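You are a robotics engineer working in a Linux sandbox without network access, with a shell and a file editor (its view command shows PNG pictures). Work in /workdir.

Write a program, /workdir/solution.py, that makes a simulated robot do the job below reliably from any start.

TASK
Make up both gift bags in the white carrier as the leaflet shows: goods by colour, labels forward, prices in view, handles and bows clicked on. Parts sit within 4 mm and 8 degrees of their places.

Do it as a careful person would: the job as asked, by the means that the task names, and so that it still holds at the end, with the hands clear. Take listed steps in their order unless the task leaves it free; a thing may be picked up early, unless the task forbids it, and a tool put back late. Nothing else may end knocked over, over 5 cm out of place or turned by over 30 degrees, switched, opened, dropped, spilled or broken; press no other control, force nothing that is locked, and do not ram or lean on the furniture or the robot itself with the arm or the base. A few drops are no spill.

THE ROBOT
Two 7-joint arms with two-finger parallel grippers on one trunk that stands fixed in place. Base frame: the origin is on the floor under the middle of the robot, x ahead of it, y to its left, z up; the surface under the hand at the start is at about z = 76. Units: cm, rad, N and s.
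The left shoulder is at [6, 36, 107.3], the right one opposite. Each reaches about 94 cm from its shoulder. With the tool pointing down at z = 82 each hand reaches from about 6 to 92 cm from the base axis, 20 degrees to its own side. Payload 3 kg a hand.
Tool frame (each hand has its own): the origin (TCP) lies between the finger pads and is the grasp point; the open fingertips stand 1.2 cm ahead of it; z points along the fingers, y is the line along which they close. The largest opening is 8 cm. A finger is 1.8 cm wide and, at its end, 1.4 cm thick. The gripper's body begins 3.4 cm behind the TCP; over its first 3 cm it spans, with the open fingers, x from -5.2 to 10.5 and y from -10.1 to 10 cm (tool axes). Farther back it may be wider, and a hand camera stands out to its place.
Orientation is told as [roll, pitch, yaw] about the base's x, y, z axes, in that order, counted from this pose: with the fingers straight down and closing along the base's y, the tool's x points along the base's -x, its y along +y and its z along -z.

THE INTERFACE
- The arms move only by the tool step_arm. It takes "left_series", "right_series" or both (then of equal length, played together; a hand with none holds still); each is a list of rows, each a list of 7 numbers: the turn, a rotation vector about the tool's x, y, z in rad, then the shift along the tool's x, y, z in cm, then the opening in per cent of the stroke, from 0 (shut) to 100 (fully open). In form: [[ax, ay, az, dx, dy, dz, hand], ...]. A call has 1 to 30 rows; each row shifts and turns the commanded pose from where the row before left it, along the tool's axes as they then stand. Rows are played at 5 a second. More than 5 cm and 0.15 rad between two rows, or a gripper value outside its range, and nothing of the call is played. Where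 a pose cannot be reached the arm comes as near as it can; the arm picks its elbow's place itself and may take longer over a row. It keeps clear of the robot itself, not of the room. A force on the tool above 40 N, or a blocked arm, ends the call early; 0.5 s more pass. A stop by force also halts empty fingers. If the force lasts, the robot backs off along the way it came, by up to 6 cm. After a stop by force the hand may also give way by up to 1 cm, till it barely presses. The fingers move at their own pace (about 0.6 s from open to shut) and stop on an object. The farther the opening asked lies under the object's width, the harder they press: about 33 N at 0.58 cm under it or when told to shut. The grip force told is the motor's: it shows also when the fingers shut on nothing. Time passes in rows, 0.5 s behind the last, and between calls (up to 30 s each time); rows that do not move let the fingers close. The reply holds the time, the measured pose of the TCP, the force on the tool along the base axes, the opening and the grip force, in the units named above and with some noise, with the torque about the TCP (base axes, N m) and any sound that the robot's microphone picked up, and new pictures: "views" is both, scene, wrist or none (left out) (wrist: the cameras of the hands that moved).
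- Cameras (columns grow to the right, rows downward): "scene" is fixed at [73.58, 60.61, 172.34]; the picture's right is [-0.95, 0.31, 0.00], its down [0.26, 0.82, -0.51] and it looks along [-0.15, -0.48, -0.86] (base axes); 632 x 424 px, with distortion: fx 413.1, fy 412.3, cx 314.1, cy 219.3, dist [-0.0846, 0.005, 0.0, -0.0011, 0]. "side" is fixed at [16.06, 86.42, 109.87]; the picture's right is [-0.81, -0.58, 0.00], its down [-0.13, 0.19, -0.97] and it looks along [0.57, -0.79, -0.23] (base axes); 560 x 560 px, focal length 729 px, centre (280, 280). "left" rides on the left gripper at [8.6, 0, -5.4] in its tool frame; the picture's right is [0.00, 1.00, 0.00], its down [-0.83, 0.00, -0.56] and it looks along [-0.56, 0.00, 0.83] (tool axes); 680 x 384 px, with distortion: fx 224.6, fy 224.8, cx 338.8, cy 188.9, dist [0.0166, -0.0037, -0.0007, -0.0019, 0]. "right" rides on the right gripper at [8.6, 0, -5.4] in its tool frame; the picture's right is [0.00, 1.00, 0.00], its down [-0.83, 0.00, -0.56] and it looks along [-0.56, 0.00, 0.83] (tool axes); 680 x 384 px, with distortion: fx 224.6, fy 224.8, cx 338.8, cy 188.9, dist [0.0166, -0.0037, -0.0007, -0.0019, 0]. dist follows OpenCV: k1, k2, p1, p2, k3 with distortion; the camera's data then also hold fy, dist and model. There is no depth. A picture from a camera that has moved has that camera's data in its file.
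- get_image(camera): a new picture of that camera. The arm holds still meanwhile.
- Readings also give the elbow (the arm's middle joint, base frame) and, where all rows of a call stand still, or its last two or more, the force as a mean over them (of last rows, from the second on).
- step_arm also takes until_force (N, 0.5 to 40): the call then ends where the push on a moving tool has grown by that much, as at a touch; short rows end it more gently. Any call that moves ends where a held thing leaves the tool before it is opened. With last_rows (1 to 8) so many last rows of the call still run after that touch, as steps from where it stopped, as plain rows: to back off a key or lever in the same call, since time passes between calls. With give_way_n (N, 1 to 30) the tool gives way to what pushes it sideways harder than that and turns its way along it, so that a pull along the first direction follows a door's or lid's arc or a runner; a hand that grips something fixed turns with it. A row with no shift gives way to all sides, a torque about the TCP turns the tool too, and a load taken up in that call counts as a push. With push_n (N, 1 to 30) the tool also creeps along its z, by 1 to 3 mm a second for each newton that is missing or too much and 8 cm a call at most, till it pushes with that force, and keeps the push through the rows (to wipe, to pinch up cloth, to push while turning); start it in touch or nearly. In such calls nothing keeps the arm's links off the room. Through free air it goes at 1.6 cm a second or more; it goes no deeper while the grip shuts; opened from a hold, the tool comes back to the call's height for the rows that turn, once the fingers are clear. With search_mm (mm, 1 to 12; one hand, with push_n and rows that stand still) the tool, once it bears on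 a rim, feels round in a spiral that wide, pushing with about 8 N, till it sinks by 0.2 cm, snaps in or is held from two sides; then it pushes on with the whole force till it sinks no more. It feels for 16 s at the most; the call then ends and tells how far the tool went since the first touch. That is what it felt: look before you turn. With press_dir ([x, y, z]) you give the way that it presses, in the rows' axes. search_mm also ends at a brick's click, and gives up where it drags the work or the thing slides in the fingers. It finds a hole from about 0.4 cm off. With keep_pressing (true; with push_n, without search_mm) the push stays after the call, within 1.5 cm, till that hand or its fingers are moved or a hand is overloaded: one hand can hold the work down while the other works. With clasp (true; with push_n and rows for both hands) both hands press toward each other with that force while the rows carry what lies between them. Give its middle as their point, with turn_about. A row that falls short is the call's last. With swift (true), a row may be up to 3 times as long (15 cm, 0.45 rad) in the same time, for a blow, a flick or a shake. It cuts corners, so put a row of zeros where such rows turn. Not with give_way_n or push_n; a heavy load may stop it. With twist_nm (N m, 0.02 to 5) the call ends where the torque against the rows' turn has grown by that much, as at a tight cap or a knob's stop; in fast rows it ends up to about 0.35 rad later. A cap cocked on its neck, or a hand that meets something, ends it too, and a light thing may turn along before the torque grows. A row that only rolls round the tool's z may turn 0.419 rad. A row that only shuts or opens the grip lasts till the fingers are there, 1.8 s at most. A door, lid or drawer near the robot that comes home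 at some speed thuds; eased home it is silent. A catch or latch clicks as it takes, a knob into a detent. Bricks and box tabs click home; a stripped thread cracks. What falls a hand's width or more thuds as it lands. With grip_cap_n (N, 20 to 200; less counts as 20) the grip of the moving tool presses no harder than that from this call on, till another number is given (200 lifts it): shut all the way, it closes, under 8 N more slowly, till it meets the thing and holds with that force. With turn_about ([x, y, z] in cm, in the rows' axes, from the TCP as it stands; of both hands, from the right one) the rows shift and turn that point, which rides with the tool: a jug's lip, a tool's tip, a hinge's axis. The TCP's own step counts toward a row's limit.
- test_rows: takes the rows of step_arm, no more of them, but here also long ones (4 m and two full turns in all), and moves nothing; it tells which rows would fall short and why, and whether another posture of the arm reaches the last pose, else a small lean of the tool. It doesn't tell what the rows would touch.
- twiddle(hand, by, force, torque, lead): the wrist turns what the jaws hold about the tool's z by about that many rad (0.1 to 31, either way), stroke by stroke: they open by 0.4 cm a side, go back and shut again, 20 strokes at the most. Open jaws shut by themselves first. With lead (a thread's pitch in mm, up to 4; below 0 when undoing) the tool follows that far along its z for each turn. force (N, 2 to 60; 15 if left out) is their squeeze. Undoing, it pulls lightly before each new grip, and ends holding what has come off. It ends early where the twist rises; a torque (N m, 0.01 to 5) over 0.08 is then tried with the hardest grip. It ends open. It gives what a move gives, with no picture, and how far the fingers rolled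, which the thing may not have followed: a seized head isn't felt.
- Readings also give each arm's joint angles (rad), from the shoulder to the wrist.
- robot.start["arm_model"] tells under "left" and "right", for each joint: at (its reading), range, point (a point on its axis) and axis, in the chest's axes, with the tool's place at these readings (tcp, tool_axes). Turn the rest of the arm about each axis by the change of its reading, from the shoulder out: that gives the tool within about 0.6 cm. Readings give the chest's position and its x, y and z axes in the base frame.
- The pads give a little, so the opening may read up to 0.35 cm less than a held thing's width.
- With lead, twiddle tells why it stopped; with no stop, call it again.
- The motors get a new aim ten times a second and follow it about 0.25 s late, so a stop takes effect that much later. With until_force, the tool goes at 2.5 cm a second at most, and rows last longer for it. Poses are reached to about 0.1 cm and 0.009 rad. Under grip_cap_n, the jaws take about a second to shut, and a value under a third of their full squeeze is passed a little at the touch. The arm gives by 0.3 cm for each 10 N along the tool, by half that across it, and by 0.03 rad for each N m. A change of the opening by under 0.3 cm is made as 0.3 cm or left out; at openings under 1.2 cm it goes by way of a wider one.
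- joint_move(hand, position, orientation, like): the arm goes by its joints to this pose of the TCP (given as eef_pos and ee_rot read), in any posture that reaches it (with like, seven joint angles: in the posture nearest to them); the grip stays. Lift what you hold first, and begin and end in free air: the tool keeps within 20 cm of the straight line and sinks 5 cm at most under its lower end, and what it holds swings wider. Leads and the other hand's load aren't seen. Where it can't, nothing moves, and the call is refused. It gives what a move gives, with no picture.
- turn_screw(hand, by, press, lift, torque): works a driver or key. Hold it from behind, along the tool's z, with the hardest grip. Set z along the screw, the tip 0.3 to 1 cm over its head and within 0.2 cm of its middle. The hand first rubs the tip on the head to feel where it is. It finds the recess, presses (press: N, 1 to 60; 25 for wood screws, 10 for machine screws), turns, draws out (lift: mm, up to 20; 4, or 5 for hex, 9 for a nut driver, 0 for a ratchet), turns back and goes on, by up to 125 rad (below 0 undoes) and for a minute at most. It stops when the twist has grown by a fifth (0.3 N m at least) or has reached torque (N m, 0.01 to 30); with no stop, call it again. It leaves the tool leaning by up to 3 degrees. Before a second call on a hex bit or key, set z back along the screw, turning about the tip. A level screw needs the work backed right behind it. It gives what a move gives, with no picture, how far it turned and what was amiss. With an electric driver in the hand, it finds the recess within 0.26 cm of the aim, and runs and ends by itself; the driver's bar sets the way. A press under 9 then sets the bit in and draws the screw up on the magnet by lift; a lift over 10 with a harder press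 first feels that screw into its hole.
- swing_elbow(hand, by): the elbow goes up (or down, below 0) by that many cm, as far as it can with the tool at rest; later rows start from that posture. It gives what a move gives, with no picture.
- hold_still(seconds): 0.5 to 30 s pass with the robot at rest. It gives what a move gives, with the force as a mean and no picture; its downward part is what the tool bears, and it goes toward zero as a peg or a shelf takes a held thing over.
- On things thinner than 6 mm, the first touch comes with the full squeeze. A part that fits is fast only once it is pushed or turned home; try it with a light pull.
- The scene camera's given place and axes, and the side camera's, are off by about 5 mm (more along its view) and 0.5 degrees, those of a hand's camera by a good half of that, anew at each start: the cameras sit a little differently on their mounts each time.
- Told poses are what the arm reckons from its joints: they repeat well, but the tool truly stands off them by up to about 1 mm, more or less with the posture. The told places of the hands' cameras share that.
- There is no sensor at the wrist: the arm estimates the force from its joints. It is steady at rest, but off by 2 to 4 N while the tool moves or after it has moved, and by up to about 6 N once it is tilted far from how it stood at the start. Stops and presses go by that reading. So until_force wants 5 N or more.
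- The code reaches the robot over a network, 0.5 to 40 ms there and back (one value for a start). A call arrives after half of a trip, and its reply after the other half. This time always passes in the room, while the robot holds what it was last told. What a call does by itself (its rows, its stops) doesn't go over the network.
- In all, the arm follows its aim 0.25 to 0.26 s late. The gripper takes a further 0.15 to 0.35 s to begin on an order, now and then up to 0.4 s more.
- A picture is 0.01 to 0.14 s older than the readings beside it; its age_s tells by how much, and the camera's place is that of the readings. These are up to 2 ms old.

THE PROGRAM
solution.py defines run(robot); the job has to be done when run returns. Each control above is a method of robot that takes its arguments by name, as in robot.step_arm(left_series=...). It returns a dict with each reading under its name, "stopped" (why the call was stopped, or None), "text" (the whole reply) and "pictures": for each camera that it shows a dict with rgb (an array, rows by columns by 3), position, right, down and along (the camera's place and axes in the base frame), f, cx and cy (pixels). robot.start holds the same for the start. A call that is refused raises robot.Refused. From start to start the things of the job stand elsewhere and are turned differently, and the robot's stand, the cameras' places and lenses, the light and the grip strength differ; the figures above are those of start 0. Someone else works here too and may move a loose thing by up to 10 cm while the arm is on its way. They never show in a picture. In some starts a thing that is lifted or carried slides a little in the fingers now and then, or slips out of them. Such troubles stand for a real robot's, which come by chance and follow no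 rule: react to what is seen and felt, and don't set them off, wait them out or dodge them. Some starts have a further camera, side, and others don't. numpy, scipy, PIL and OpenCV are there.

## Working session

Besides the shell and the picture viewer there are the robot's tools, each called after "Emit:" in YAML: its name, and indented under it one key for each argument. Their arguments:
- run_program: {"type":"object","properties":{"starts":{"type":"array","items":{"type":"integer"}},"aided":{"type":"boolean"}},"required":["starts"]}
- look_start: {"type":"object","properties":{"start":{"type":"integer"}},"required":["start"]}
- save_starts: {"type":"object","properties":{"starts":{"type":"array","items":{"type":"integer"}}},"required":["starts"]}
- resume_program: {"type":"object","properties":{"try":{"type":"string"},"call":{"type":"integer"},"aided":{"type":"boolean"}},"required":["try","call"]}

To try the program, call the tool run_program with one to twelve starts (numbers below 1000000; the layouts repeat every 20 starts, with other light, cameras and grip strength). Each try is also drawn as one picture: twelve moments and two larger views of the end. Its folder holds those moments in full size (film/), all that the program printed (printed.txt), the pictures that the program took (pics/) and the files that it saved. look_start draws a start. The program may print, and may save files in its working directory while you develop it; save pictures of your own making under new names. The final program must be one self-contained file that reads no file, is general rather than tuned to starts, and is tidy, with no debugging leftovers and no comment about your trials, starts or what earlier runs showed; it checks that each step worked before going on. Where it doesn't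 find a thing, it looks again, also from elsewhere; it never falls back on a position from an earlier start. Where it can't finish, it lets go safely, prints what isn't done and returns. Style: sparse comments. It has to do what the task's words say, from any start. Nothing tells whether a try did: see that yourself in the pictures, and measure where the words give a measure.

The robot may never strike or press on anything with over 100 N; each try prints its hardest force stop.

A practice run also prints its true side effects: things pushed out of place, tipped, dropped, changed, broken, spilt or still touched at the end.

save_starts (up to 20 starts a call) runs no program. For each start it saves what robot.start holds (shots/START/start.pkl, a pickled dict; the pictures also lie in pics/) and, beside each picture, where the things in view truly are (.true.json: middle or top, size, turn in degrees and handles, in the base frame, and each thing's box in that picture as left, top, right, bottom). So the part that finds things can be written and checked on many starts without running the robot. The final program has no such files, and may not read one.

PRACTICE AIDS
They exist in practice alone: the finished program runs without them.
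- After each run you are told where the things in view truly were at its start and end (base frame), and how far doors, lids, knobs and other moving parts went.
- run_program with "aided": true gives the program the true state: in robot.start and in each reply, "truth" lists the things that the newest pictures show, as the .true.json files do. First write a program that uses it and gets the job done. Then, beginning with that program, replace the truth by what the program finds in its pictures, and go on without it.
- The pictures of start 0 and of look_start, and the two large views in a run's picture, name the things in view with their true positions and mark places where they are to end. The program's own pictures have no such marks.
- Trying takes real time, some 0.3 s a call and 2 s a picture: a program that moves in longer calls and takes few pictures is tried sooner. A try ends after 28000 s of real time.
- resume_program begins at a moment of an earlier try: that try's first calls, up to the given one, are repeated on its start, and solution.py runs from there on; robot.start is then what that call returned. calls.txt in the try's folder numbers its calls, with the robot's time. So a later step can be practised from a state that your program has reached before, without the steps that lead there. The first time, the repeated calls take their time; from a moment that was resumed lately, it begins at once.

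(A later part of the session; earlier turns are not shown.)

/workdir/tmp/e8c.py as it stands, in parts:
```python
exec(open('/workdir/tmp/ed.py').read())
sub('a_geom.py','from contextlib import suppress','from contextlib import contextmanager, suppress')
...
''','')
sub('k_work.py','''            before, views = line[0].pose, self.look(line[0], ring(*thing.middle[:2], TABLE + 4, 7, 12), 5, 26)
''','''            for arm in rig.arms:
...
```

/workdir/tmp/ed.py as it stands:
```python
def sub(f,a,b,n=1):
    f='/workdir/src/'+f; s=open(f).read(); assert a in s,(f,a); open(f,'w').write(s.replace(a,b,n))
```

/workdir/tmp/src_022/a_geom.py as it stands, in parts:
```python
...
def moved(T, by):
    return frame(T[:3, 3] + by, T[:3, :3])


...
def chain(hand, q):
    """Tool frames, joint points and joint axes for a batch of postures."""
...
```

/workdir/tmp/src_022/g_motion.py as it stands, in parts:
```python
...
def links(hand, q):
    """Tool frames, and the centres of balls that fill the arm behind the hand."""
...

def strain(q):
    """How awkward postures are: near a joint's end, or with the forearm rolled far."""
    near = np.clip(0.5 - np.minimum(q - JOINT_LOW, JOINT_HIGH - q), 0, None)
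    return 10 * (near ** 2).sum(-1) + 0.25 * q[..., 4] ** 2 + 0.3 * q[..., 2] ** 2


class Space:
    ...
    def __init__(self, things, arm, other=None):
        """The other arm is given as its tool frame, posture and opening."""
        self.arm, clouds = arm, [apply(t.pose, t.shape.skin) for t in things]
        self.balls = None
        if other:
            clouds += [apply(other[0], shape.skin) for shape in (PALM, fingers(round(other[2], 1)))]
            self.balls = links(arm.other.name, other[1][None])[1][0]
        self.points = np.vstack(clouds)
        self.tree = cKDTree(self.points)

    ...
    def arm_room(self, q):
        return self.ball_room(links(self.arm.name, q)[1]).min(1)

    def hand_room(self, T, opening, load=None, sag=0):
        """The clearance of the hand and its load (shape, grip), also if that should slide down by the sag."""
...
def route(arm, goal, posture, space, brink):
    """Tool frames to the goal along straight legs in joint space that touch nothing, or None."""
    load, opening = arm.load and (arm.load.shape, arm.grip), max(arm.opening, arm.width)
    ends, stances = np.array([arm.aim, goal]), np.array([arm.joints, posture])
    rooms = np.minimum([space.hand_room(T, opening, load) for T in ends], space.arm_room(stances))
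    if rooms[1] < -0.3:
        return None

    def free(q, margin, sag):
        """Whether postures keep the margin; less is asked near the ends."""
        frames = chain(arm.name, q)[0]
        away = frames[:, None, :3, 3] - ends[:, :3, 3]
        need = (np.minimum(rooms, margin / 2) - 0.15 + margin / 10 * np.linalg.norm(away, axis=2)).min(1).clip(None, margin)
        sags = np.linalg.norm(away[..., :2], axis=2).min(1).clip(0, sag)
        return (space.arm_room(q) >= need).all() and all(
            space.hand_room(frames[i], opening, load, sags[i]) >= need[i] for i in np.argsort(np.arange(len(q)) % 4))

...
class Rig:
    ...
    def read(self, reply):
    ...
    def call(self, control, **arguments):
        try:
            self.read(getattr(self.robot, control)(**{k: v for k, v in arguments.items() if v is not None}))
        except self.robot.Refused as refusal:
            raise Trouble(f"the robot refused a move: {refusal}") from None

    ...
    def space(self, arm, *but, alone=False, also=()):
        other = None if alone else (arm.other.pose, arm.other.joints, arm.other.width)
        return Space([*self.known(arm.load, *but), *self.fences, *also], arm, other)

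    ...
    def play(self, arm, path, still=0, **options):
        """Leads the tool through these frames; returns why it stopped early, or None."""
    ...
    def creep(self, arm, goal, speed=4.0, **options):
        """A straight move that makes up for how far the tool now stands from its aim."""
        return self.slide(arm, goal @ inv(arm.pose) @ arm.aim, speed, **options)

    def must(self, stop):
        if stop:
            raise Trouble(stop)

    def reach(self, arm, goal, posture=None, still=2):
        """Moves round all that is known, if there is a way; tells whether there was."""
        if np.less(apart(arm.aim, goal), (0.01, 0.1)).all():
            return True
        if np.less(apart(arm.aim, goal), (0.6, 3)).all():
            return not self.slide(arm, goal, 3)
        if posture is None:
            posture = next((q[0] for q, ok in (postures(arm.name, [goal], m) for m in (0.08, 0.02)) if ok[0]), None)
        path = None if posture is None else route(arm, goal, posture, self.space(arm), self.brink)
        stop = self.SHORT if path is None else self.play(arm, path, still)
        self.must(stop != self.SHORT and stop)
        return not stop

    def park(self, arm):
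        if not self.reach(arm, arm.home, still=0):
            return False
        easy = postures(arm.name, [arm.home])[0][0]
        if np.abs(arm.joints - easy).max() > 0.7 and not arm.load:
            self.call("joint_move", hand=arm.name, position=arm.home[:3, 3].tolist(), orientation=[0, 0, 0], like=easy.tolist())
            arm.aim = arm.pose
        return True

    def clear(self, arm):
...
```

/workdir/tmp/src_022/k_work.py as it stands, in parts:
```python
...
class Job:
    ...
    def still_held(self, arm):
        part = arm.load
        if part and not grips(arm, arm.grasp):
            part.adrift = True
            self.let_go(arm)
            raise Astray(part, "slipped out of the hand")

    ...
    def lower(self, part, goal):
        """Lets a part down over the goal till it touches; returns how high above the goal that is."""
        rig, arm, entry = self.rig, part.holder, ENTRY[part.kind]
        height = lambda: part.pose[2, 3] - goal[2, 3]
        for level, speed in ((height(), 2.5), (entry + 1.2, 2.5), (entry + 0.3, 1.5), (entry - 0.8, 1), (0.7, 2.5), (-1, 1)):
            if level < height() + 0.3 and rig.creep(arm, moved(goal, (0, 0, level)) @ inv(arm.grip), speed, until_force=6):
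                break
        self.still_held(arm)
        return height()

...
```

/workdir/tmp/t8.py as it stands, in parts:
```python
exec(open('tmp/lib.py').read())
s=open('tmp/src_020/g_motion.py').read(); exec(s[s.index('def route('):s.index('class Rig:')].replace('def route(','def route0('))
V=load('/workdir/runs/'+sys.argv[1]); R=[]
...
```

```bash
cd /workdir && cat > tmp/edit11.py <<'EOF'
exec(open('/workdir/tmp/ed.py').read())
sub('g_motion.py','''def strain(q):''','''def bulk_of(hand, q):
    """Centres of balls that fill a whole arm, down to its foot."""
    shoulder, elbow = chain(hand, q[None])[1][0, [0, 3]]
    foot = shoulder + (2, -2 * np.sign(shoulder[1]), -32)
    return np.vstack([links(hand, q[None])[1][0], np.linspace(shoulder, elbow, 5)[1:-1], np.linspace(foot, foot + 32 * EZ, 6)])


def strain(q):''')
sub('g_motion.py','self.balls = links(arm.other.name, other[1][None])[1][0]','self.balls = bulk_of(arm.other.name, other[1])')
sub('g_motion.py','''    rooms = np.minimum([space.hand_room(T, opening, load) for T in ends], space.arm_room(stances))
    if rooms[1] < -0.3:
        return None
''','''    rooms = np.minimum([space.hand_room(T, opening, load) for T in ends], space.arm_room(stances))
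    if rooms[1] < -0.3:
        return None
    rooms = np.minimum(rooms, [space.hand_room(T, opening, load) for T in chain(arm.name, stances)[0]])
''')
sub('g_motion.py','''        path = None if posture is None else route(arm, goal, posture, self.space(arm), self.brink)
        stop = self.SHORT if path is None else self.play(arm, path, still)
        self.must(stop != self.SHORT and stop)
        return not stop
''','''        for again in (False, True):
            path = posture is not None and route(arm, goal, posture, self.space(arm), self.brink)
            if not path:
                return False
            stop = self.play(arm, path, still)
            if not stop or again or not self.fell_short(stop):
                break
            with suppress(Trouble):
                self.call("swing_elbow", hand=arm.name, by=20)
        self.must(not self.fell_short(stop) and stop)
        return not stop
''')
sub('g_motion.py','''    def must(self, stop):''','''    def fell_short(self, stop):
        """Whether a move ended for want of reach, and not at a touch."""
        return bool(stop) and "reach" in stop

    def must(self, stop):''')
EOF
python tmp/edit11.py; grep -h -o "stop[^ ]* *[=:] *.*" runs/02[12]_start*/trace.txt | sed 's/[0-9.-]\+/N/g' | sort | uniq -c | sort -rn | head -20; cat src/x_dev.py
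```

```text
# ================================================================ development only
import pickle, time, sys, traceback, os, re
np.set_printoptions(precision=2, suppress=True, linewidth=220)
NAMES = {'gift tote': 'tote', 'rose pouf': 'pouf', 'shower gel': 'gel', 'body mist': 'mist', 'tote handle': 'handle', 'clip bow': 'bow', 'price flag': 'flag', 'bag carrier': 'carrier'}
def p6(T): return np.r_[T[:3, 3], Rotation.from_matrix(T[:3, :3]).as_euler('xyz', degrees=True)]
def s6(T): x = p6(T); return '[%.2f %.2f %.2f|%.1f %.1f %.1f]' % tuple(x)
def from_truth(ts):
    out = []
    for t in ts:
        k = [v for n, v in NAMES.items() if n in t['name']]
        if not k: continue
        k = k[0]; c = {'purple': 'purple', 'violet': 'purple', 'orange': 'orange', 'citrus': 'orange'}.get(t['name'].split()[0])
        out.append(Thing(k, c, upright(*t['centre'], t['yaw']) @ turn(EX, t['tilt'] if k != 'flag' else -t['tilt']) @ shift(0, 0, -t['size'][2] / 2))); out[-1].t = t
    return out
LOG, TAG, TRACE, CALLS, TRUTH, T0 = [], [''], [], [0], [None], time.time()
def note(*a): TRACE.append(' '.join(str(x) for x in a))
class Proxy:
    def __init__(s, r): s.r = r; s.start = r.start; s.Refused = r.Refused
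    def __getattr__(s, n):
        def call(**k):
            CALLS[0] += 1; rep = getattr(s.r, n)(**k)
            if n == 'get_image': TRUTH[0] = rep.get('truth'); return rep
            h = 'left' if 'left_series' in k or k.get('hand') == 'left' else 'right'
            extra = [l for l in rep['text'].split('\n') if not re.match(r'(time|left_|right_|chest|truth|(left|right) joints allow)', l) and l.strip()]
            opts = {a: (np.round(b, 2).tolist() if a == 'press_dir' else b) for a, b in k.items() if 'series' not in a and a not in ('position', 'orientation', 'like')}
            note('  #%d %.1f %s %s' % (CALLS[0], rep['time'], h[0], n if n != 'step_arm' else len(k[h + '_series'])), opts or '', np.round(rep[h + '_eef_pos'], 2), 'F', np.round(rep[h + '_ft_force'], 1), 'w', rep[h + '_grip_width'], ' / '.join(extra)[:260])
            return rep
        return call
def versus(t):
    c = [u for u in from_truth(TRUTH[0] or []) if u.name == t.name]
    if not c or t.pose is None: return ''
    mid = apply(t.pose, (0, 0, c[0].t['size'][2] / 2)); u = min(c, key=lambda u: np.linalg.norm(u.t['centre'] - mid))
    return 'err %s yaw %.1f tilt %.1f/%s' % (mid - u.t['centre'], (heading(t.pose[:3, 0]) - u.t['yaw'] + 180) % 360 - 180, np.degrees(np.arccos(min(1, t.pose[2, 2]))), u.t['tilt'])
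def _shoot(self, arm):
    r = self.robot.get_image(camera=arm.name); pic = r['pictures'][arm.name]
    v = View(pic, arm.lens, arm.bodies()[:1] + arm.other.bodies()); v.id = len(LOG)
    LOG.append(dict(tag=TAG[0], hand=arm.name, pic={k: x for k, x in pic.items() if k != 'rgb'}, png=cv2.imencode('.jpg', pic['rgb'], [1, 97, cv2.IMWRITE_JPEG_SAMPLING_FACTOR, cv2.IMWRITE_JPEG_SAMPLING_FACTOR_444])[1], lens=arm.lens, truth=r.get('truth'), time=self.reply['time'],
                    poses={a.name: a.pose for a in self.arms}, widths={a.name: a.width for a in self.arms}, joints={a.name: a.joints for a in self.arms}, things=[(t.kind, t.colour, t.pose) for t in self.known()]))
    note('  #%d view %d %s' % (CALLS[0], v.id, arm.name[0])); return v
Rig.shoot = _shoot
_fit = fit
SCORES = {}
def fit(beliefs, views, *a):
    r = _fit(beliefs, views, *a)
    for b in beliefs: SCORES.setdefault(b.thing, []).append(b)
    return r
_measure, _find = measure, find
def measure(things, views, others, spreads=None):
    SCORES.clear(); old = [t.pose for t in things]; r = _measure(things, views, others, spreads)
    for t, T in zip(things, old):
        m = frame(t.shape.middle); S = SCORES[t]
        note('    fit', [getattr(v, 'id', -1) for v in views], t.name, 's' + '/'.join('%.2f' % b.score for b in S[:2] + S[2:][-2:]), 'n%d' % S[-1].support, 'd', s6(inv(T @ m) @ t.pose @ m), versus(t), 'LOST' * (t in r))
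    return r
def find(thing, views, others, *a, **k):
    SCORES.clear(); r = _find(thing, views, others, *a, **k)
    note('    find', thing.name, r, 's%.2f' % max([b.score for S in SCORES.values() for b in S] + [0]), s6(thing.pose) if r else '', 'unfaced' * (not thing.faced), versus(thing) if len(LOG) > 16 else '')
    return r
_sharpen = sharpen
def sharpen(bow, handle, views, others):
    SCORES.clear(); T = bow.pose; _sharpen(bow, handle, views, others)
    note('    fit clip', ['%.2f' % b.score for S in SCORES.values() for b in S], 'd', s6(inv(T) @ bow.pose), versus(bow))
_plan = plan
def plan(*a):
    t = time.time(); r = _plan(*a)
    if time.time() - t > 8: note('   plan took %.0fs' % (time.time() - t))
    return r
def wrap(name):
    f = getattr(Job, name)
    def g(self, *a, **k):
        part = [x for x in a if isinstance(x, Thing)][:1]; old = TAG[0]
        TAG[0] = (part[0].name + ' ' if part else '') + name
        st = [x for x in a if isinstance(x, Step)]
        if name != 'lower': note(TAG[0].upper() if name == 'install' else ' ' + TAG[0], *(['%s %s c%.1f w%.1f' % (st[0].arm.name, st[0].action, st[0].cost, st[0].grasp.width), s6(st[0].grasp.frame)] if st else []))
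        if name == 'install': checkpoint(self.rig, part[0].name)
        try: r = f(self, *a, **k)
        except Trouble as e: note('   !!', name, type(e).__name__, e); raise
        finally: TAG[0] = old
        if name == 'lower': note('   height %.2f' % r)
        if name == 'install': note(' = %s' % part[0].name, s6(inv(a[1].pose @ a[2]) @ part[0].pose) if part[0].pose is not None and len(a) > 1 and a[1].pose is not None else None, part[0].placed, 'real %.0fs' % (time.time() - T0))
        return r
    setattr(Job, name, g)
for _n in [n for n in vars(Job) if n in ('install', 'fetch', 'rest', 'hand_over', 'seat', 'seek', 'inspect', 'verify', 'put_down', 'lower')]: wrap(_n)
STATES = {}
def checkpoint(rig, name):
    idx = {id(t): i for i, t in enumerate(rig.things)}
    STATES[CALLS[0]] = dict(name=name, things=[(t.kind, t.colour, t.pose, t.faced, idx.get(id(t.host))) for t in rig.things], arms=[(a.aim, a.opening, a.lens.fix, a.lens.white) for a in rig.arms])
    note('checkpoint', CALLS[0])
def restore(rig, run, call):
    S = pickle.load(open(run + '/states.pkl', 'rb'))[call]; CALLS[0] = call
    rig.things = [Thing(*t[:3]) for t in S['things']]
    for t, s in zip(rig.things, S['things']):
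        t.faced = s[3]; t.lodge(None if s[4] is None else rig.things[s[4]], None if s[4] is None else inv(rig.things[s[4]].pose) @ t.pose); t.placed = s[4] is not None
    for a, s in zip(rig.arms, S['arms']): a.aim, a.opening, a.lens.fix, a.lens.white = s
    for s in pickle.load(open(run + '/log.pkl', 'rb'))[:16]:
        h = s['hand']; o = 'left' if h == 'right' else 'right'; s['lens'] = rig.arms[h == 'right'].lens; LOG.append(s)
        rig.overview.append(View(dict(s['pic'], rgb=cv2.imdecode(s['png'], 1)), s['lens'], [(fingers(8), s['poses'][h]), (PALM, s['poses'][o])]))
    survey_table(rig)
def dump():
    pickle.dump([dict(s, lens=(s['lens'].fix, s['lens'].white)) for s in LOG], open('log.pkl', 'wb'))
    pickle.dump(STATES, open('states.pkl', 'wb')); open('trace.txt', 'w').write('\n'.join(TRACE) + '\n')
_run, RESUME = run, None
def run(robot):
    global take_stock
    try:
        if RESUME: take_stock = lambda rig: restore(rig, *RESUME)
        _run(Proxy(robot))
    except BaseException:
        note(traceback.format_exc()); print(''.join(traceback.format_exc().splitlines(True)[-3:]))
    dump(); print('real %.0fs calls %d' % (time.time() - T0, CALLS[0]))
```

```bash
cd /workdir && cat src/i_look.py src/j_track.py
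```

```text
# ---------------------------------------------------------------- choosing where to look from

# Eye, target and roll of the left camera's first round of the table; the right one's is its mirror image.
ROUND = [((44, 52, 105), (72, 32, 78), 0), ((62, 46, 113), (70, 36, 76), 0), ((37, 26, 100), (75, 28, 81), 0),
         ((66, 22, 114), (72, 29, 76), 30), ((46, 4, 104), (72, 26, 79), 0), ((62, 8, 112), (71, 8, 76), 0),
         ((43, 16, 103), (70, -6, 78), 0), ((56, 34, 116), (70, 14, 78), -50)]


@lru_cache(None)
def stations(distance):
    """Tool frames round a target at the origin, and the directions of their cameras from it."""
    frames, toward = [], []
    for azimuth, elevation in itertools.product(range(0, 360, 15), (8, 22, 36, 52, 70)):
        way = (turn(EZ, azimuth) @ turn(EY, -elevation))[:3, 0]
        for scale, roll, raised in itertools.product((1, 1.35, 1.8), (0, 180), (0, 18)):
            frames.append(facing(way * distance * scale, (0, 0, 0), roll, raised))
            toward.append(way * scale)
    return np.array(frames), np.array(toward)


def viewpoints(rig, arm, points, subjects, wish, distance, space):
    """Free tool frames and postures from which the camera sees the points; the wish rates directions to the eye."""
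    frames, ways = stations(distance)
    cost = wish(unit(ways)) + 2 * (np.linalg.norm(ways, axis=1) - 1)
    frames = shift(*points.mean(0)) @ frames
    wrists = frames[:, :3, 3] - 20.7 * frames[:, :3, 2]
    room = np.minimum(space.ball_room(wrists), space.ball_room((wrists + 2 * frames[:, :3, 3]) / 3) + 3)
    cost[(np.linalg.norm(wrists - SHOULDER[arm.name], axis=1) > 79) | (frames[:, 2, 2] > 0.2) | (room < 2)] = np.inf
    index = np.argsort(cost)[:min(300, np.isfinite(cost).sum())]
    if not len(index):
        return []
    q, ok = postures(arm.name, frames[index], 0.1)
    cost = cost[index] + strain(q) + 0.12 * np.linalg.norm(q - arm.joints, axis=1)
    cost[~ok | (space.arm_room(q) < 2)] = np.inf
    bodies = [(t.shape, t.pose) for t in rig.known(*subjects)] + arm.other.bodies()
    found = []
    for i in np.argsort(cost)[:np.isfinite(cost).sum()]:
        T = frames[index[i]]
        if len(found) > 2 and cost[i] >= found[2][0]:
            break
        room = space.hand_room(T, 8)
        if room > 1.7:
            eye = T @ CAMERA
            local, hidden = apply(inv(eye), points), np.zeros(len(points), bool)
            for shape, pose in (*bodies, (fingers(8), T)):
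                hidden |= shape.hides(pose, eye[:3, 3], points, 0.2)
            hidden |= (np.abs(local[:, :2]) > local[:, 2:] * (1.4, 0.75)).any(1)
            if hidden.mean() < 0.7:
                found = sorted(found + [(cost[i] + 5 * hidden.mean() + 3 - room, T, q[i])], key=lambda f: f[0])
    return [f[1:] for f in found[:3]]


def glances(rig, arm, points, subjects, count, distance=17, wish=None, taken=(), also=()):
    """Pictures of the points from places that differ from each other and from those of the views taken."""
    views, space = [], rig.space(arm, also=also)
    arm.opening = 8.0
    for _ in range(count):
        used = [unit(v.pose[:3, 3] - points.mean(0)) for v in (*taken, *views)]
        rate = lambda ways: (wish(ways) if wish else 0) + sum((4 * np.clip(ways @ u, 0, 1) ** 2 for u in used), 0 * ways[:, 0])
        if any(rig.reach(arm, *spot) for spot in viewpoints(rig, arm, points, subjects, rate, distance, space)):
            views.append(rig.shoot(arm))
    return views


def from_aside(ways):
    return 3 * ways[:, 2] ** 2


def from_above(ways):
    return 6 * (ways[:, 2] - 0.7) ** 2


def dots(thing, low=-np.inf, high=np.inf):
    """A few points spread over a thing, between two heights of its own."""
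    skin = thing.shape.skin
    skin = skin[(skin[:, 2] >= low) & (skin[:, 2] <= high)]
    return apply(thing.pose, skin[::max(1, len(skin) // 40)])


def clutter(leaflet):
    """The crowded ends of the table, which the leaflet stands among."""
    zones = [((86, 100), (-24, 20), (0, 33)), ((79, 88), (-28, -19), (0, 12)), ((78, 92), (5, 30), (0, 32)),
             ((70, 80), (7, 22), (0, 9)), ((-40, -21), (3, 20), (0, 32))]
    return Thing("clutter", None, leaflet.pose, Shape([box(*zone) for zone in zones], step=2.5))


def circuit(rig, lift=0):
    """A round of pictures, taken from above and in front of anything that may stand on the table."""
    views, arms = [], [arm for arm in rig.arms if not arm.load]
    for arm in arms:
        if arm.pose[0, 3] > 42 and not (rig.known() and rig.park(arm)):
            rig.must(rig.slide(arm, moved(arm.aim, (0, 0, max(0, 113 - arm.aim[2, 3]))), 20))
    with rig.wary([box((49, 110), (-80, 70), (TABLE, 97.5)), box((78, 110), (-80, 70), (TABLE, 109))]):
        rig.park(arms[-1])
        for arm in arms:
            mirror, arm.opening = np.array([1, arm.side, 1]), 8.0
            for eye, target, roll in ROUND:
                if rig.reach(arm, facing(np.add(eye, (0, 2 * lift, lift)) * mirror, target * mirror, roll * arm.side)):
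                    views.append(rig.shoot(arm))
            rig.park(arm)
    return views


def take_stock(rig):
    """Calibrates the cameras and finds the things of the job, the plainest first, with a second round if one is missed."""
    wanted = [Thing(kind) for kind in ("leaflet", "carrier", "flag", "flag")]
    wanted += [Thing(kind, colour) for kind in ("tote", "gel", "pouf", "mist", "handle", "bow") for colour in COLOURS]
    rig.things, rig.overview = wanted, circuit(rig)
    calibrate(rig.arms, rig.overview)
    for lift, margin in ((0, 0.17), (0, 0), (3, 0)):
        missed = [t for t in wanted if t.pose is None]
        if missed and lift:
            rig.overview += circuit(rig, lift)
        for thing in missed:
            find(thing, rig.overview, rig.known(), margin)
    for kind, held, slots in (("tray", "flag", FLAG_SLOTS), ("board", "handle", HANDLE_SLOTS)):
        rig.things.append(find_stand(kind, [t for t in rig.known() if t.kind == held], slots, rig.overview, rig.known()))
    survey_table(rig)


def survey_table(rig):
    """Notes the table's front edge, and its crowded ends."""
    rig.fences = [clutter(t) for t in rig.known() if t.kind == "leaflet"]
    xs = np.arange(42.0, 70)
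    level = np.isfinite(ground(rig, np.array([(x, y, TABLE) for x in xs for y in range(-20, 21, 2)]))).reshape(len(xs), -1)
    rig.brink = xs[np.argmax(level.mean(1) > 0.5)]


# ---------------------------------------------------------------- keeping track of things

# How far (cm, degrees) a thing may be off, along and about the table's axes, or the tool's if it is held.
RESTING, LYING, SHIFTED = (0.25, 0.25, 0.1, 0.3, 0.3, 1.5), (0.25, 0.25, 0.2, 2, 2, 2), (1, 1, 0.05, 0.3, 0.3, 6)
GRIPPED, SLIPPED, RELEASED = (0.2, 0.1, 0.2, 1.2, 2, 2), (1, 0.2, 1, 3, 15, 6), (0.2, 0.2, 0.15, 2, 2, 2.5)
GLANCED, SPONGY, ROUNDED = (0.12, 0.12, 0.05, 0.2, 0.2, 0.4), (0.3, 0.3, 0.3, 3, 3, 3), (0.2, 0.1, 0.2, 0.8, 0.8, 1.2)
# The least share of its edges that pictures bear out for a thing that is where it is thought to be.
SEEN = {"leaflet": 0.3, "carrier": 0.62, "tote": 0.42, "flag": 0.5, "pouf": 0.5, "gel": 0.33, "mist": 0.38,
        "handle": 0.42, "bow": 0.3}


def levelled(pose):
    return upright(*pose[:3, 3], heading(pose[:3, 0]))


def slips(part):
    """Poses that a part may have slid or swung to between the fingers: the likely ones, and the others."""
    tool = part.holder.pose
    sag = unit(tool[2, :3] * (-1, 0, -1))
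    likely, others = ([frame(far * sag) @ turn(EY, side * angle) for far in (0, 1, 2) for angle in angles for side in (1, -1)]
                      for angles in ((14, 32), (48, 64, 80)))
    likely += [frame(sag), frame(2 * sag), turn(EX, 16), turn(EX, -16)]
    others += [turn(EX, a) @ turn(EY, b) for a in (-32, -16, 16, 32) for b in (-32, -14, 14, 32)]
    return [[tool @ move @ part.holder.grip for move in moves] for moves in (likely, others)]


def track(thing, views, others, spread=None):
    """The belief that a thing has stayed put, unless a wider search explains the views clearly better."""
    held = thing.holder is not None
    anchor = thing.holder.pose if held else frame(thing.middle)
    if spread is None and held:
        spread = {"bow": SPONGY, "pouf": ROUNDED}.get(thing.kind, GRIPPED)
    elif spread is None:
        spread = RESTING if spread_for(thing, thing.pose) is UPRIGHT else LYING

    def trial(spread, start, reach):
        belief = Belief(thing, anchor, spread, start)
        fit([belief], views, others, reach)
        return belief

    if spread is GLANCED:
        return trial(spread, thing.pose, 8)
    wide = SLIPPED if held else SHIFTED
    stayed, rivals = trial(spread, thing.pose, 8), [trial(wide, thing.pose, 20)]
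    for poses, enough in zip(slips(thing), (max(0.48, SEEN[thing.kind] + 0.12), SEEN[thing.kind])) if held else ():
        if max(b.score for b in (stayed, *rivals)) < enough:
            rivals += [trial(wide, T, 14) for T in poses]
    best = max(rivals, key=lambda b: b.score)
    return trial(spread, best.pose, 8) if best.score > stayed.score + 0.08 and best.support > stayed.support else stayed


def measure(things, views, others, spreads=None):
    """Updates things that the same views show, above all with respect to each other; returns those that are missed."""
    beliefs = []
    for thing, spread in zip(things, spreads or [None] * len(things)):
        beliefs.append(track(thing, views, others + [t for t in things if t is not thing], spread))
    if len(beliefs) > 1:
        fit(beliefs, views, others, 5, 0.1)
    missed = []
    for belief in beliefs[::-1]:
        thing = belief.thing
        crowded = thing.kind == "tote" and len(thing.guests) > 1
        thing.clarity = belief.score / SEEN[thing.kind] / (0.85 if thing.holder else 0.75 if crowded else 1)
        if thing.clarity >= 1:
            thing.put(belief.pose)
        if thing.clarity < 1 and belief.support > 20 * belief.score or belief.support < 5:
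            missed.append(thing)
    return missed[::-1]


def sharpen(bow, handle, views, others):
    """Sets a held bow by its clip alone, since the ribbon is too vague to aim by."""
    solids = bow.shape.solids
    clip = Thing("bow", bow.colour, bow.pose, Shape(solids[:3] + [Solid(s.corners, BULK) for s in solids[3:]]))
    beliefs = [Belief(clip, bow.pose @ shift(0, 0, 1), (0.25, 0.25, 0.25, 0.7, 0.7, 0.7), bow.pose @ shift(0, y, 0))
               for y in (0, -0.3, 0.3)]
    for belief in beliefs:
        fit([belief], views, others + [handle], 8)
    best = max(beliefs, key=lambda b: b.score)
    if best.score > 0.45:
        bow.put(best.pose)


def offset(part, goal):
    """How far (cm, degrees) a part's middle is from where it would be at the goal."""
    middle = frame(SHAPES[part.kind].middle)
    return apart(part.pose @ middle, goal @ middle)


def within(part, goal, far, wide):
    return np.less(offset(part, goal), (far, wide)).all()


def family(thing):
    return [thing] + [member for guest in thing.guests for member in family(guest)]


def audit(rig, views, wanted):
    """Checks on all that lies about, and searches for what has gone; tells whether the wanted thing is accounted for."""
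    stands, moves, found = [t for t in rig.known() if t.kind in ("tray", "board")], [np.eye(4)], True
    for thing in rig.known(*stands):
        if thing is wanted or not (thing.holder or thing.host):
            before, others = thing.pose, rig.known(*family(thing))
            shown = best_views(thing, before, views)
            missed = thing.adrift or (measure([thing], shown, others) if shown else thing is wanted)
            if missed and not find(thing, views, others, fallen=True) and thing is wanted:
                found = bool(shown) and not thing.adrift and thing.clarity > 0.7
            if not within(thing, before, 2, 180):
                thing.lodge(None)
                moves.append(levelled(thing.pose) @ inv(levelled(before)))
    for stand in stands:
        poses = [upright(*T[:2, 3], TABLE, heading(T[:3, 0])) for T in np.array(moves) @ stand.pose]
        stand.pose = max((refined(stand, T, views, rig.known(stand), SHIFTED) for T in poses), key=lambda b: b.score).pose
    return found
```

```bash
cd /workdir && cat runs/0{19,20,21,22}_start*/trace.txt | grep "^  #" | grep -o " w [0-9.]* .\+" | sed 's/^ w [0-9.]* //; s/-\?[0-9][0-9.]*/N/g' | cut -c1-200 | sort | uniq -c | sort -rn | head -30; cat runs/0{19,20,21,22}_start*/printed.txt | sed 's/-\?[0-9][0-9.]*/N/g; s/purple\|orange/C/' | cut -c1-200| sort | uniq -c | sort -rn | head -50
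```

```text
    527 stops so far: N
    410 stopped in row N (left hand): the force on the tool changed by as much as was asked; the commanded pose now lies on the row's line, as far along as the tool got
    385 stopped in row N (right hand): the force on the tool changed by as much as was asked; the commanded pose now lies on the row's line, as far along as the tool got
    161 stops so far: N, the hardest at N N
    117 heard: snap / stopped in row N (right hand): the force on the tool changed by as much as was asked; the commanded pose now lies on the row's line, as far along as the tool got
     46 heard: snap / stopped in row N (left hand): the force on the tool changed by as much as was asked; the commanded pose now lies on the row's line, as far along as the tool got
     27 right hand out of reach, approached as far as the arm can: row N (row N: the arm would meet the other arm; short by N cm and N rad)
     24 heard: thud
     18 stops so far: N, the hardest at N N / stopped in row N (left hand): the force on the tool changed by as much as was asked; the commanded pose now lies on the row's line, as far along as the tool got
     13 left hand out of reach, approached as far as the arm can: row N (row N: the arm would meet the other arm; short by N cm and N rad)
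      9 right hand out of reach, approached as far as the arm can: row N (row N: the arm is stretched; short by N cm and N rad)
      8 stopped in row N (right hand): the held thing left the tool; the commanded pose is now the measured one
      7 stops so far: N / stopped in row N (left hand): the force on the tool changed by as much as was asked; the commanded pose now lies on the row's line, as far along as the tool got
      7 stopped in row N (left hand): the held thing left the tool; the commanded pose is now the measured one
      6 stops so far: N / stopped in row N (right hand): the force on the tool changed by as much as was asked; the commanded pose now lies on the row's line, as far along as the tool got
      4 heard: thud, thud
      2 stops so far: N / stopped in row N (right hand): the arm was blocked (arm near the robot's body); the commanded pose is now the measured one
      2 right hand out of reach, approached as far as the arm can: row N (row N: the arm would meet the robot's body; short by N cm and N rad)
      2 right hand out of reach, approached as far as the arm can: row N (row N: the arm would meet the other arm; short by N cm and N rad) / stops so far: N, the hardest at N N
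      2 right hand out of reach, approached as far as the arm can: row N (row N: the arm is stretched; short by N cm and N rad) / stopped in row N (right hand): the force on the tool changed by as much as was
      2 right hand out of reach, approached as far as the arm can: row N (row N: joint N at its end (N is at the shoulder); short by N cm and N rad)
      2 heard: thud / stops so far: N
      2 heard: snap / stops so far: N / stopped in row N (right hand): the force on the tool changed by as much as was asked; the commanded pose now lies on the row's line, as far along as the tool got
      1 stops so far: N, the hardest at N N / stopped in row N (right hand): the held thing left the tool; the commanded pose is now the measured one
      1 stops so far: N, the hardest at N N / stopped in row N (right hand): the force on the tool passed its limit at N N (the readings are from after the stop); the commanded pose is now the measured one
      1 stops so far: N, the hardest at N N / stopped in row N (right hand): the force on the tool changed by as much as was asked; the commanded pose now lies on the row's line, as far along as the tool got
      1 left hand out of reach, approached as far as the arm can: row N (row N: the arm would meet the robot's body; short by N cm and N rad)
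      1 left hand out of reach, approached as far as the arm can: row N (row N: the arm is stretched; short by N cm and N rad)
      1 heard: thud, thud, thud, thud
      1 heard: thud, thud, thud
     48 real Ns calls N
     47 forced drop
     33 the C tote has moved
     31 Both bags are made up.
     29 the C pouf cannot be handled as it is
     28 the C mist cannot be handled as it is
     20 the robot refused a move: it found no way there; nothing moved
     15 the C pouf slipped out of the hand
     12 the C handle was not found
     11 the C tote is not where it was
     11 the C bow could not be taken
     10 the C handle slipped out of the hand
     10 the C bow slipped out of the hand
      9 the flag slipped out of the hand
      9 the C mist is not where it was
      9 the C handle cannot be handled as it is
      9 no free way for the C mist
      8 the C gel cannot be handled as it is
      6 the flag could not be taken
      6 the C pouf is not where it was
      6 the C mist could not be taken
      6 the C handle is not where it was
      6 the C bow is not where it was
      5 the pose was not reached
      5 the C mist slipped out of the hand
      5 the C bow did not go in
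      5 the C bow cannot be handled as it is
      5 stopped in row N (left hand): the held thing left the tool; the commanded pose is now the measured one
      4 the flag was not found
      4 the C gel slipped out of the hand
      3 the C pouf could not be taken
      3 the C gel is not where it was
      3 Not done: C pouf onto purple tote
      2 the flag is not where it was
      2 the C pouf was not found
      2 the C mist was not found
      2 the C gel was not found
      2 stopped in row N (right hand): the held thing left the tool; the commanded pose is now the measured one
      2 stopped in row N (right hand): the arm was blocked (arm near the robot's body); the commanded pose is now the measured one
      2 Not done: C mist onto purple tote, orange handle onto orange tote, orange bow onto orange handle
      2 Not done: C handle onto orange tote, orange bow onto orange handle
      1 the flag did not go in
      1 the carrier is not where it was
      1 the C tote was not found
      1 the C tote slipped out of the hand
      1 the C pouf is not in its seat
      1 the C pouf did not go in
      1 the C mist has moved
      1 the C handle could not be taken
      1 the C gel has moved
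```

```bash
cd /workdir && cat > tmp/edit11.py <<'EOF'
exec(open('/workdir/tmp/ed.py').read())
sub('g_motion.py','''        if np.abs(arm.joints - easy).max() > 0.7 and not arm.load:
            self.call("joint_move", hand=arm.name, position=arm.home[:3, 3].tolist(), orientation=[0, 0, 0], like=easy.tolist())
            arm.aim = arm.pose
        return True
''','''        for share in (1, 0.5, 1):
            if np.abs(arm.joints - easy).max() > 0.7 and not arm.load:
                like = arm.joints + share * (easy - arm.joints)
                with suppress(Trouble):
                    self.call("joint_move", hand=arm.name, position=arm.home[:3, 3].tolist(), orientation=[0, 0, 0],
                              like=like.tolist())
                    arm.aim = arm.pose
        return True
''')
sub('k_work.py','''            if level < height() + 0.3 and rig.creep(arm, moved(goal, (0, 0, level)) @ inv(arm.grip), speed, until_force=6):
                break
        self.still_held(arm)
''','''            for _ in range(4):
                stop = level < height() + 0.3 and rig.creep(arm, moved(goal, (0, 0, level)) @ inv(arm.grip), speed, until_force=6)
                if not rig.fell_short(stop):
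                    break
            if stop:
                break
        self.still_held(arm)
''')
EOF
python tmp/edit11.py; grep -n "stretched" runs/02[12]_start*/trace.txt | cut -c1-330; python tmp/t10.py; ./build.sh resume 022_start139 84
```

```text
runs/021_start122/trace.txt:784:  #571 1225.7 r 4 {'until_force': 6} [ 78.74  -5.46 107.61] F [-2.8 -0.8 -0.8] w 3.22 right hand out of reach, approached as far as the arm can: row 2 (row 2: the arm is stretched; short by 0.4 cm and 0.017 rad)
runs/021_start122/trace.txt:787:  #573 1227.7 r 3 {'until_force': 6} [ 78.54  -5.54 108.29] F [-1.7 -0.4 -0.8] w 3.22 right hand out of reach, approached as far as the arm can: row 1 (row 1: the arm is stretched; short by 0.4 cm and 0.0 rad)
runs/021_start122/trace.txt:788:  #574 1228.7 r 5 {'until_force': 6} [ 78.46  -5.54 108.03] F [-1.6 -0.5 -0.4] w 3.22 right hand out of reach, approached as far as the arm can: row 2 (row 2: the arm is stretched; short by 0.5 cm and 0.0 rad)
runs/021_start122/trace.txt:791:  #576 1230.7 r 3 {'until_force': 6} [ 78.34  -5.58 108.79] F [-1.7  0.6 -1.8] w 3.22 right hand out of reach, approached as far as the arm can: row 1 (row 1: the arm is stretched; short by 0.3 cm and 0.0 rad)
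runs/021_start122/trace.txt:792:  #577 1232.0 r 6 {'until_force': 6} [ 78.48  -5.59 107.61] F [-1.2  0.9  0.4] w 3.22 right hand out of reach, approached as far as the arm can: row 4 (row 4: the arm is stretched; short by 0.5 cm and 0.0 rad)
runs/021_start122/trace.txt:793:  #578 1233.8 r 8 {'until_force': 6} [ 78.57  -5.43 106.38] F [-1.7  0.6 -0.3] w 3.22 right hand out of reach, approached as far as the arm can: row 6 (row 6: the arm is stretched; short by 0.3 cm and 0.0 rad)
runs/021_start122/trace.txt:796:  #580 1235.8 r 3 {'until_force': 6} [ 78.39  -5.47 107.05] F [-1.1  0.6 -1.5] w 3.22 right hand out of reach, approached as far as the arm can: row 1 (row 1: the arm is stretched; short by 0.3 cm and 0.017 rad)
runs/021_start122/trace.txt:797:  #581 1236.7 r 3 {'until_force': 6} [ 78.27  -5.49 106.83] F [-1.2  0.5 -0.6] w 3.22 right hand out of reach, approached as far as the arm can: row 2 (row 2: the arm is stretched; short by 0.3 cm and 0.035 rad)
runs/021_start122/trace.txt:813:  #594 1254.7 r 7  [ 79.37  -7.55 108.01] F [-2.5  0.2 -0.8] w 5.41 right hand out of reach, approached as far as the arm can: row 6 (row 6: the arm is stretched; short by 1.0 cm and 0.0 rad)
True 0.24 0.11
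True 0.22 0.26
True 0.19 0.20
True 0.23 0.22
True 0.26 0.14
True 0.29 0.26
True 0.20 0.43
True 0.26 0.31
True 0.30 0.13
True 0.20 0.37
[ 0.07 -0.05  0.02  0.11  0.08  0.01]
[0.14 0.12 0.1  0.2  0.15 0.18] [0.04 0.04 0.04 0.06 0.06 0.06]
2422 solution.py
```

Emit:
resume_program:
  try: "022_start139"
  call: 84
  aided: true

```text
start 139: the program ran to its end; ended at 2042 s after 824 calls; force stops 0; side effects: none; picture: runs/024_start139/film.png
truly, at the start (base frame, cm): white bag carrier middle [69.0, 9.0, 77.2], turned -90.0 degrees; purple gift tote middle [72.4, 47.7, 81.5], turned -90.0 degrees; violet shower gel middle [56.8, -32.9, 85.3], turned -90.0 degrees; violet body mist middle [80.7, 0.7, 78.3], turned 3.0 degrees; purple rose pouf middle [56.1, 32.7, 81.4], turned -90.0 degrees; price flag middle [70.7, 32.0, 81.5], turned -90.0 degrees; orange gift tote middle [57.3, 49.1, 81.5], turned 70.0 degrees; citrus shower gel middle [67.1, -33.2, 85.3], turned -10.0 degrees; citrus body mist middle [66.8, -25.6, 86.5], turned -123.0 degrees; orange rose pouf middle [63.7, 32.7, 81.4], turned -90.0 degrees; price flag middle [76.2, 32.0, 81.5], turned -90.0 degrees; purple tote handle middle [74.8, -23.5, 85.0], turned -90.0 degrees; purple clip bow middle [57.7, -10.5, 78.2], turned 172.0 degrees; orange tote handle middle [80.3, -23.5, 85.0], turned -90.0 degrees; orange clip bow middle [65.0, -15.3, 80.9], turned -90.0 degrees; bottle board middle [67.8, -23.5, 78.4], turned -90.0 degrees
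truly, at the end (base frame, cm): white bag carrier middle [69.1, 9.3, 77.2], turned -91.0 degrees; purple gift tote middle [69.1, 18.1, 81.7], turned -91.0 degrees; violet shower gel middle [71.7, 20.6, 85.9], turned -87.0 degrees; violet body mist middle [71.8, 14.2, 87.1], turned -91.0 degrees; purple rose pouf middle [66.5, 20.0, 86.1], turned -92.0 degrees; price flag middle [64.7, -3.9, 86.2], turned -90.0 degrees; orange gift tote middle [68.9, 0.5, 81.7], turned -90.0 degrees; citrus shower gel middle [71.4, 3.0, 85.9], turned -93.0 degrees; citrus body mist middle [71.4, -3.2, 87.1], turned -88.0 degrees; orange rose pouf middle [66.3, 2.5, 86.1], turned -89.0 degrees; price flag middle [64.8, 13.7, 86.2], turned -91.0 degrees; purple tote handle middle [69.2, 18.1, 91.8], turned -90.0 degrees; purple clip bow middle [69.1, 18.1, 102.2], turned -89.0 degrees; orange tote handle middle [68.9, 0.5, 91.8], turned -90.0 degrees; orange clip bow middle [68.9, 0.5, 102.2], turned -89.0 degrees; empty gift bag back handle middle [66.5, -59.8, 100.7], turned -88.0 degrees
no free way for the left hand
no free way for the left hand
no free way for the left hand
no free way for the left hand
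no free way for the left hand
no free way for the left hand
the orange handle did not go in
the purple bow slipped out of the hand
the orange bow is not where it was
stopped in row 5 (right hand): the held thing left the tool; the commanded pose is now the measured one
stopped in row 3 (right hand): the held thing left the tool; the commanded pose is now the measured one
the orange bow slipped out of the hand
stopped in row 5 (right hand): the held thing left the tool; the commanded pose is now the measured one
Both bags are made up.
real 2446s calls 908
```

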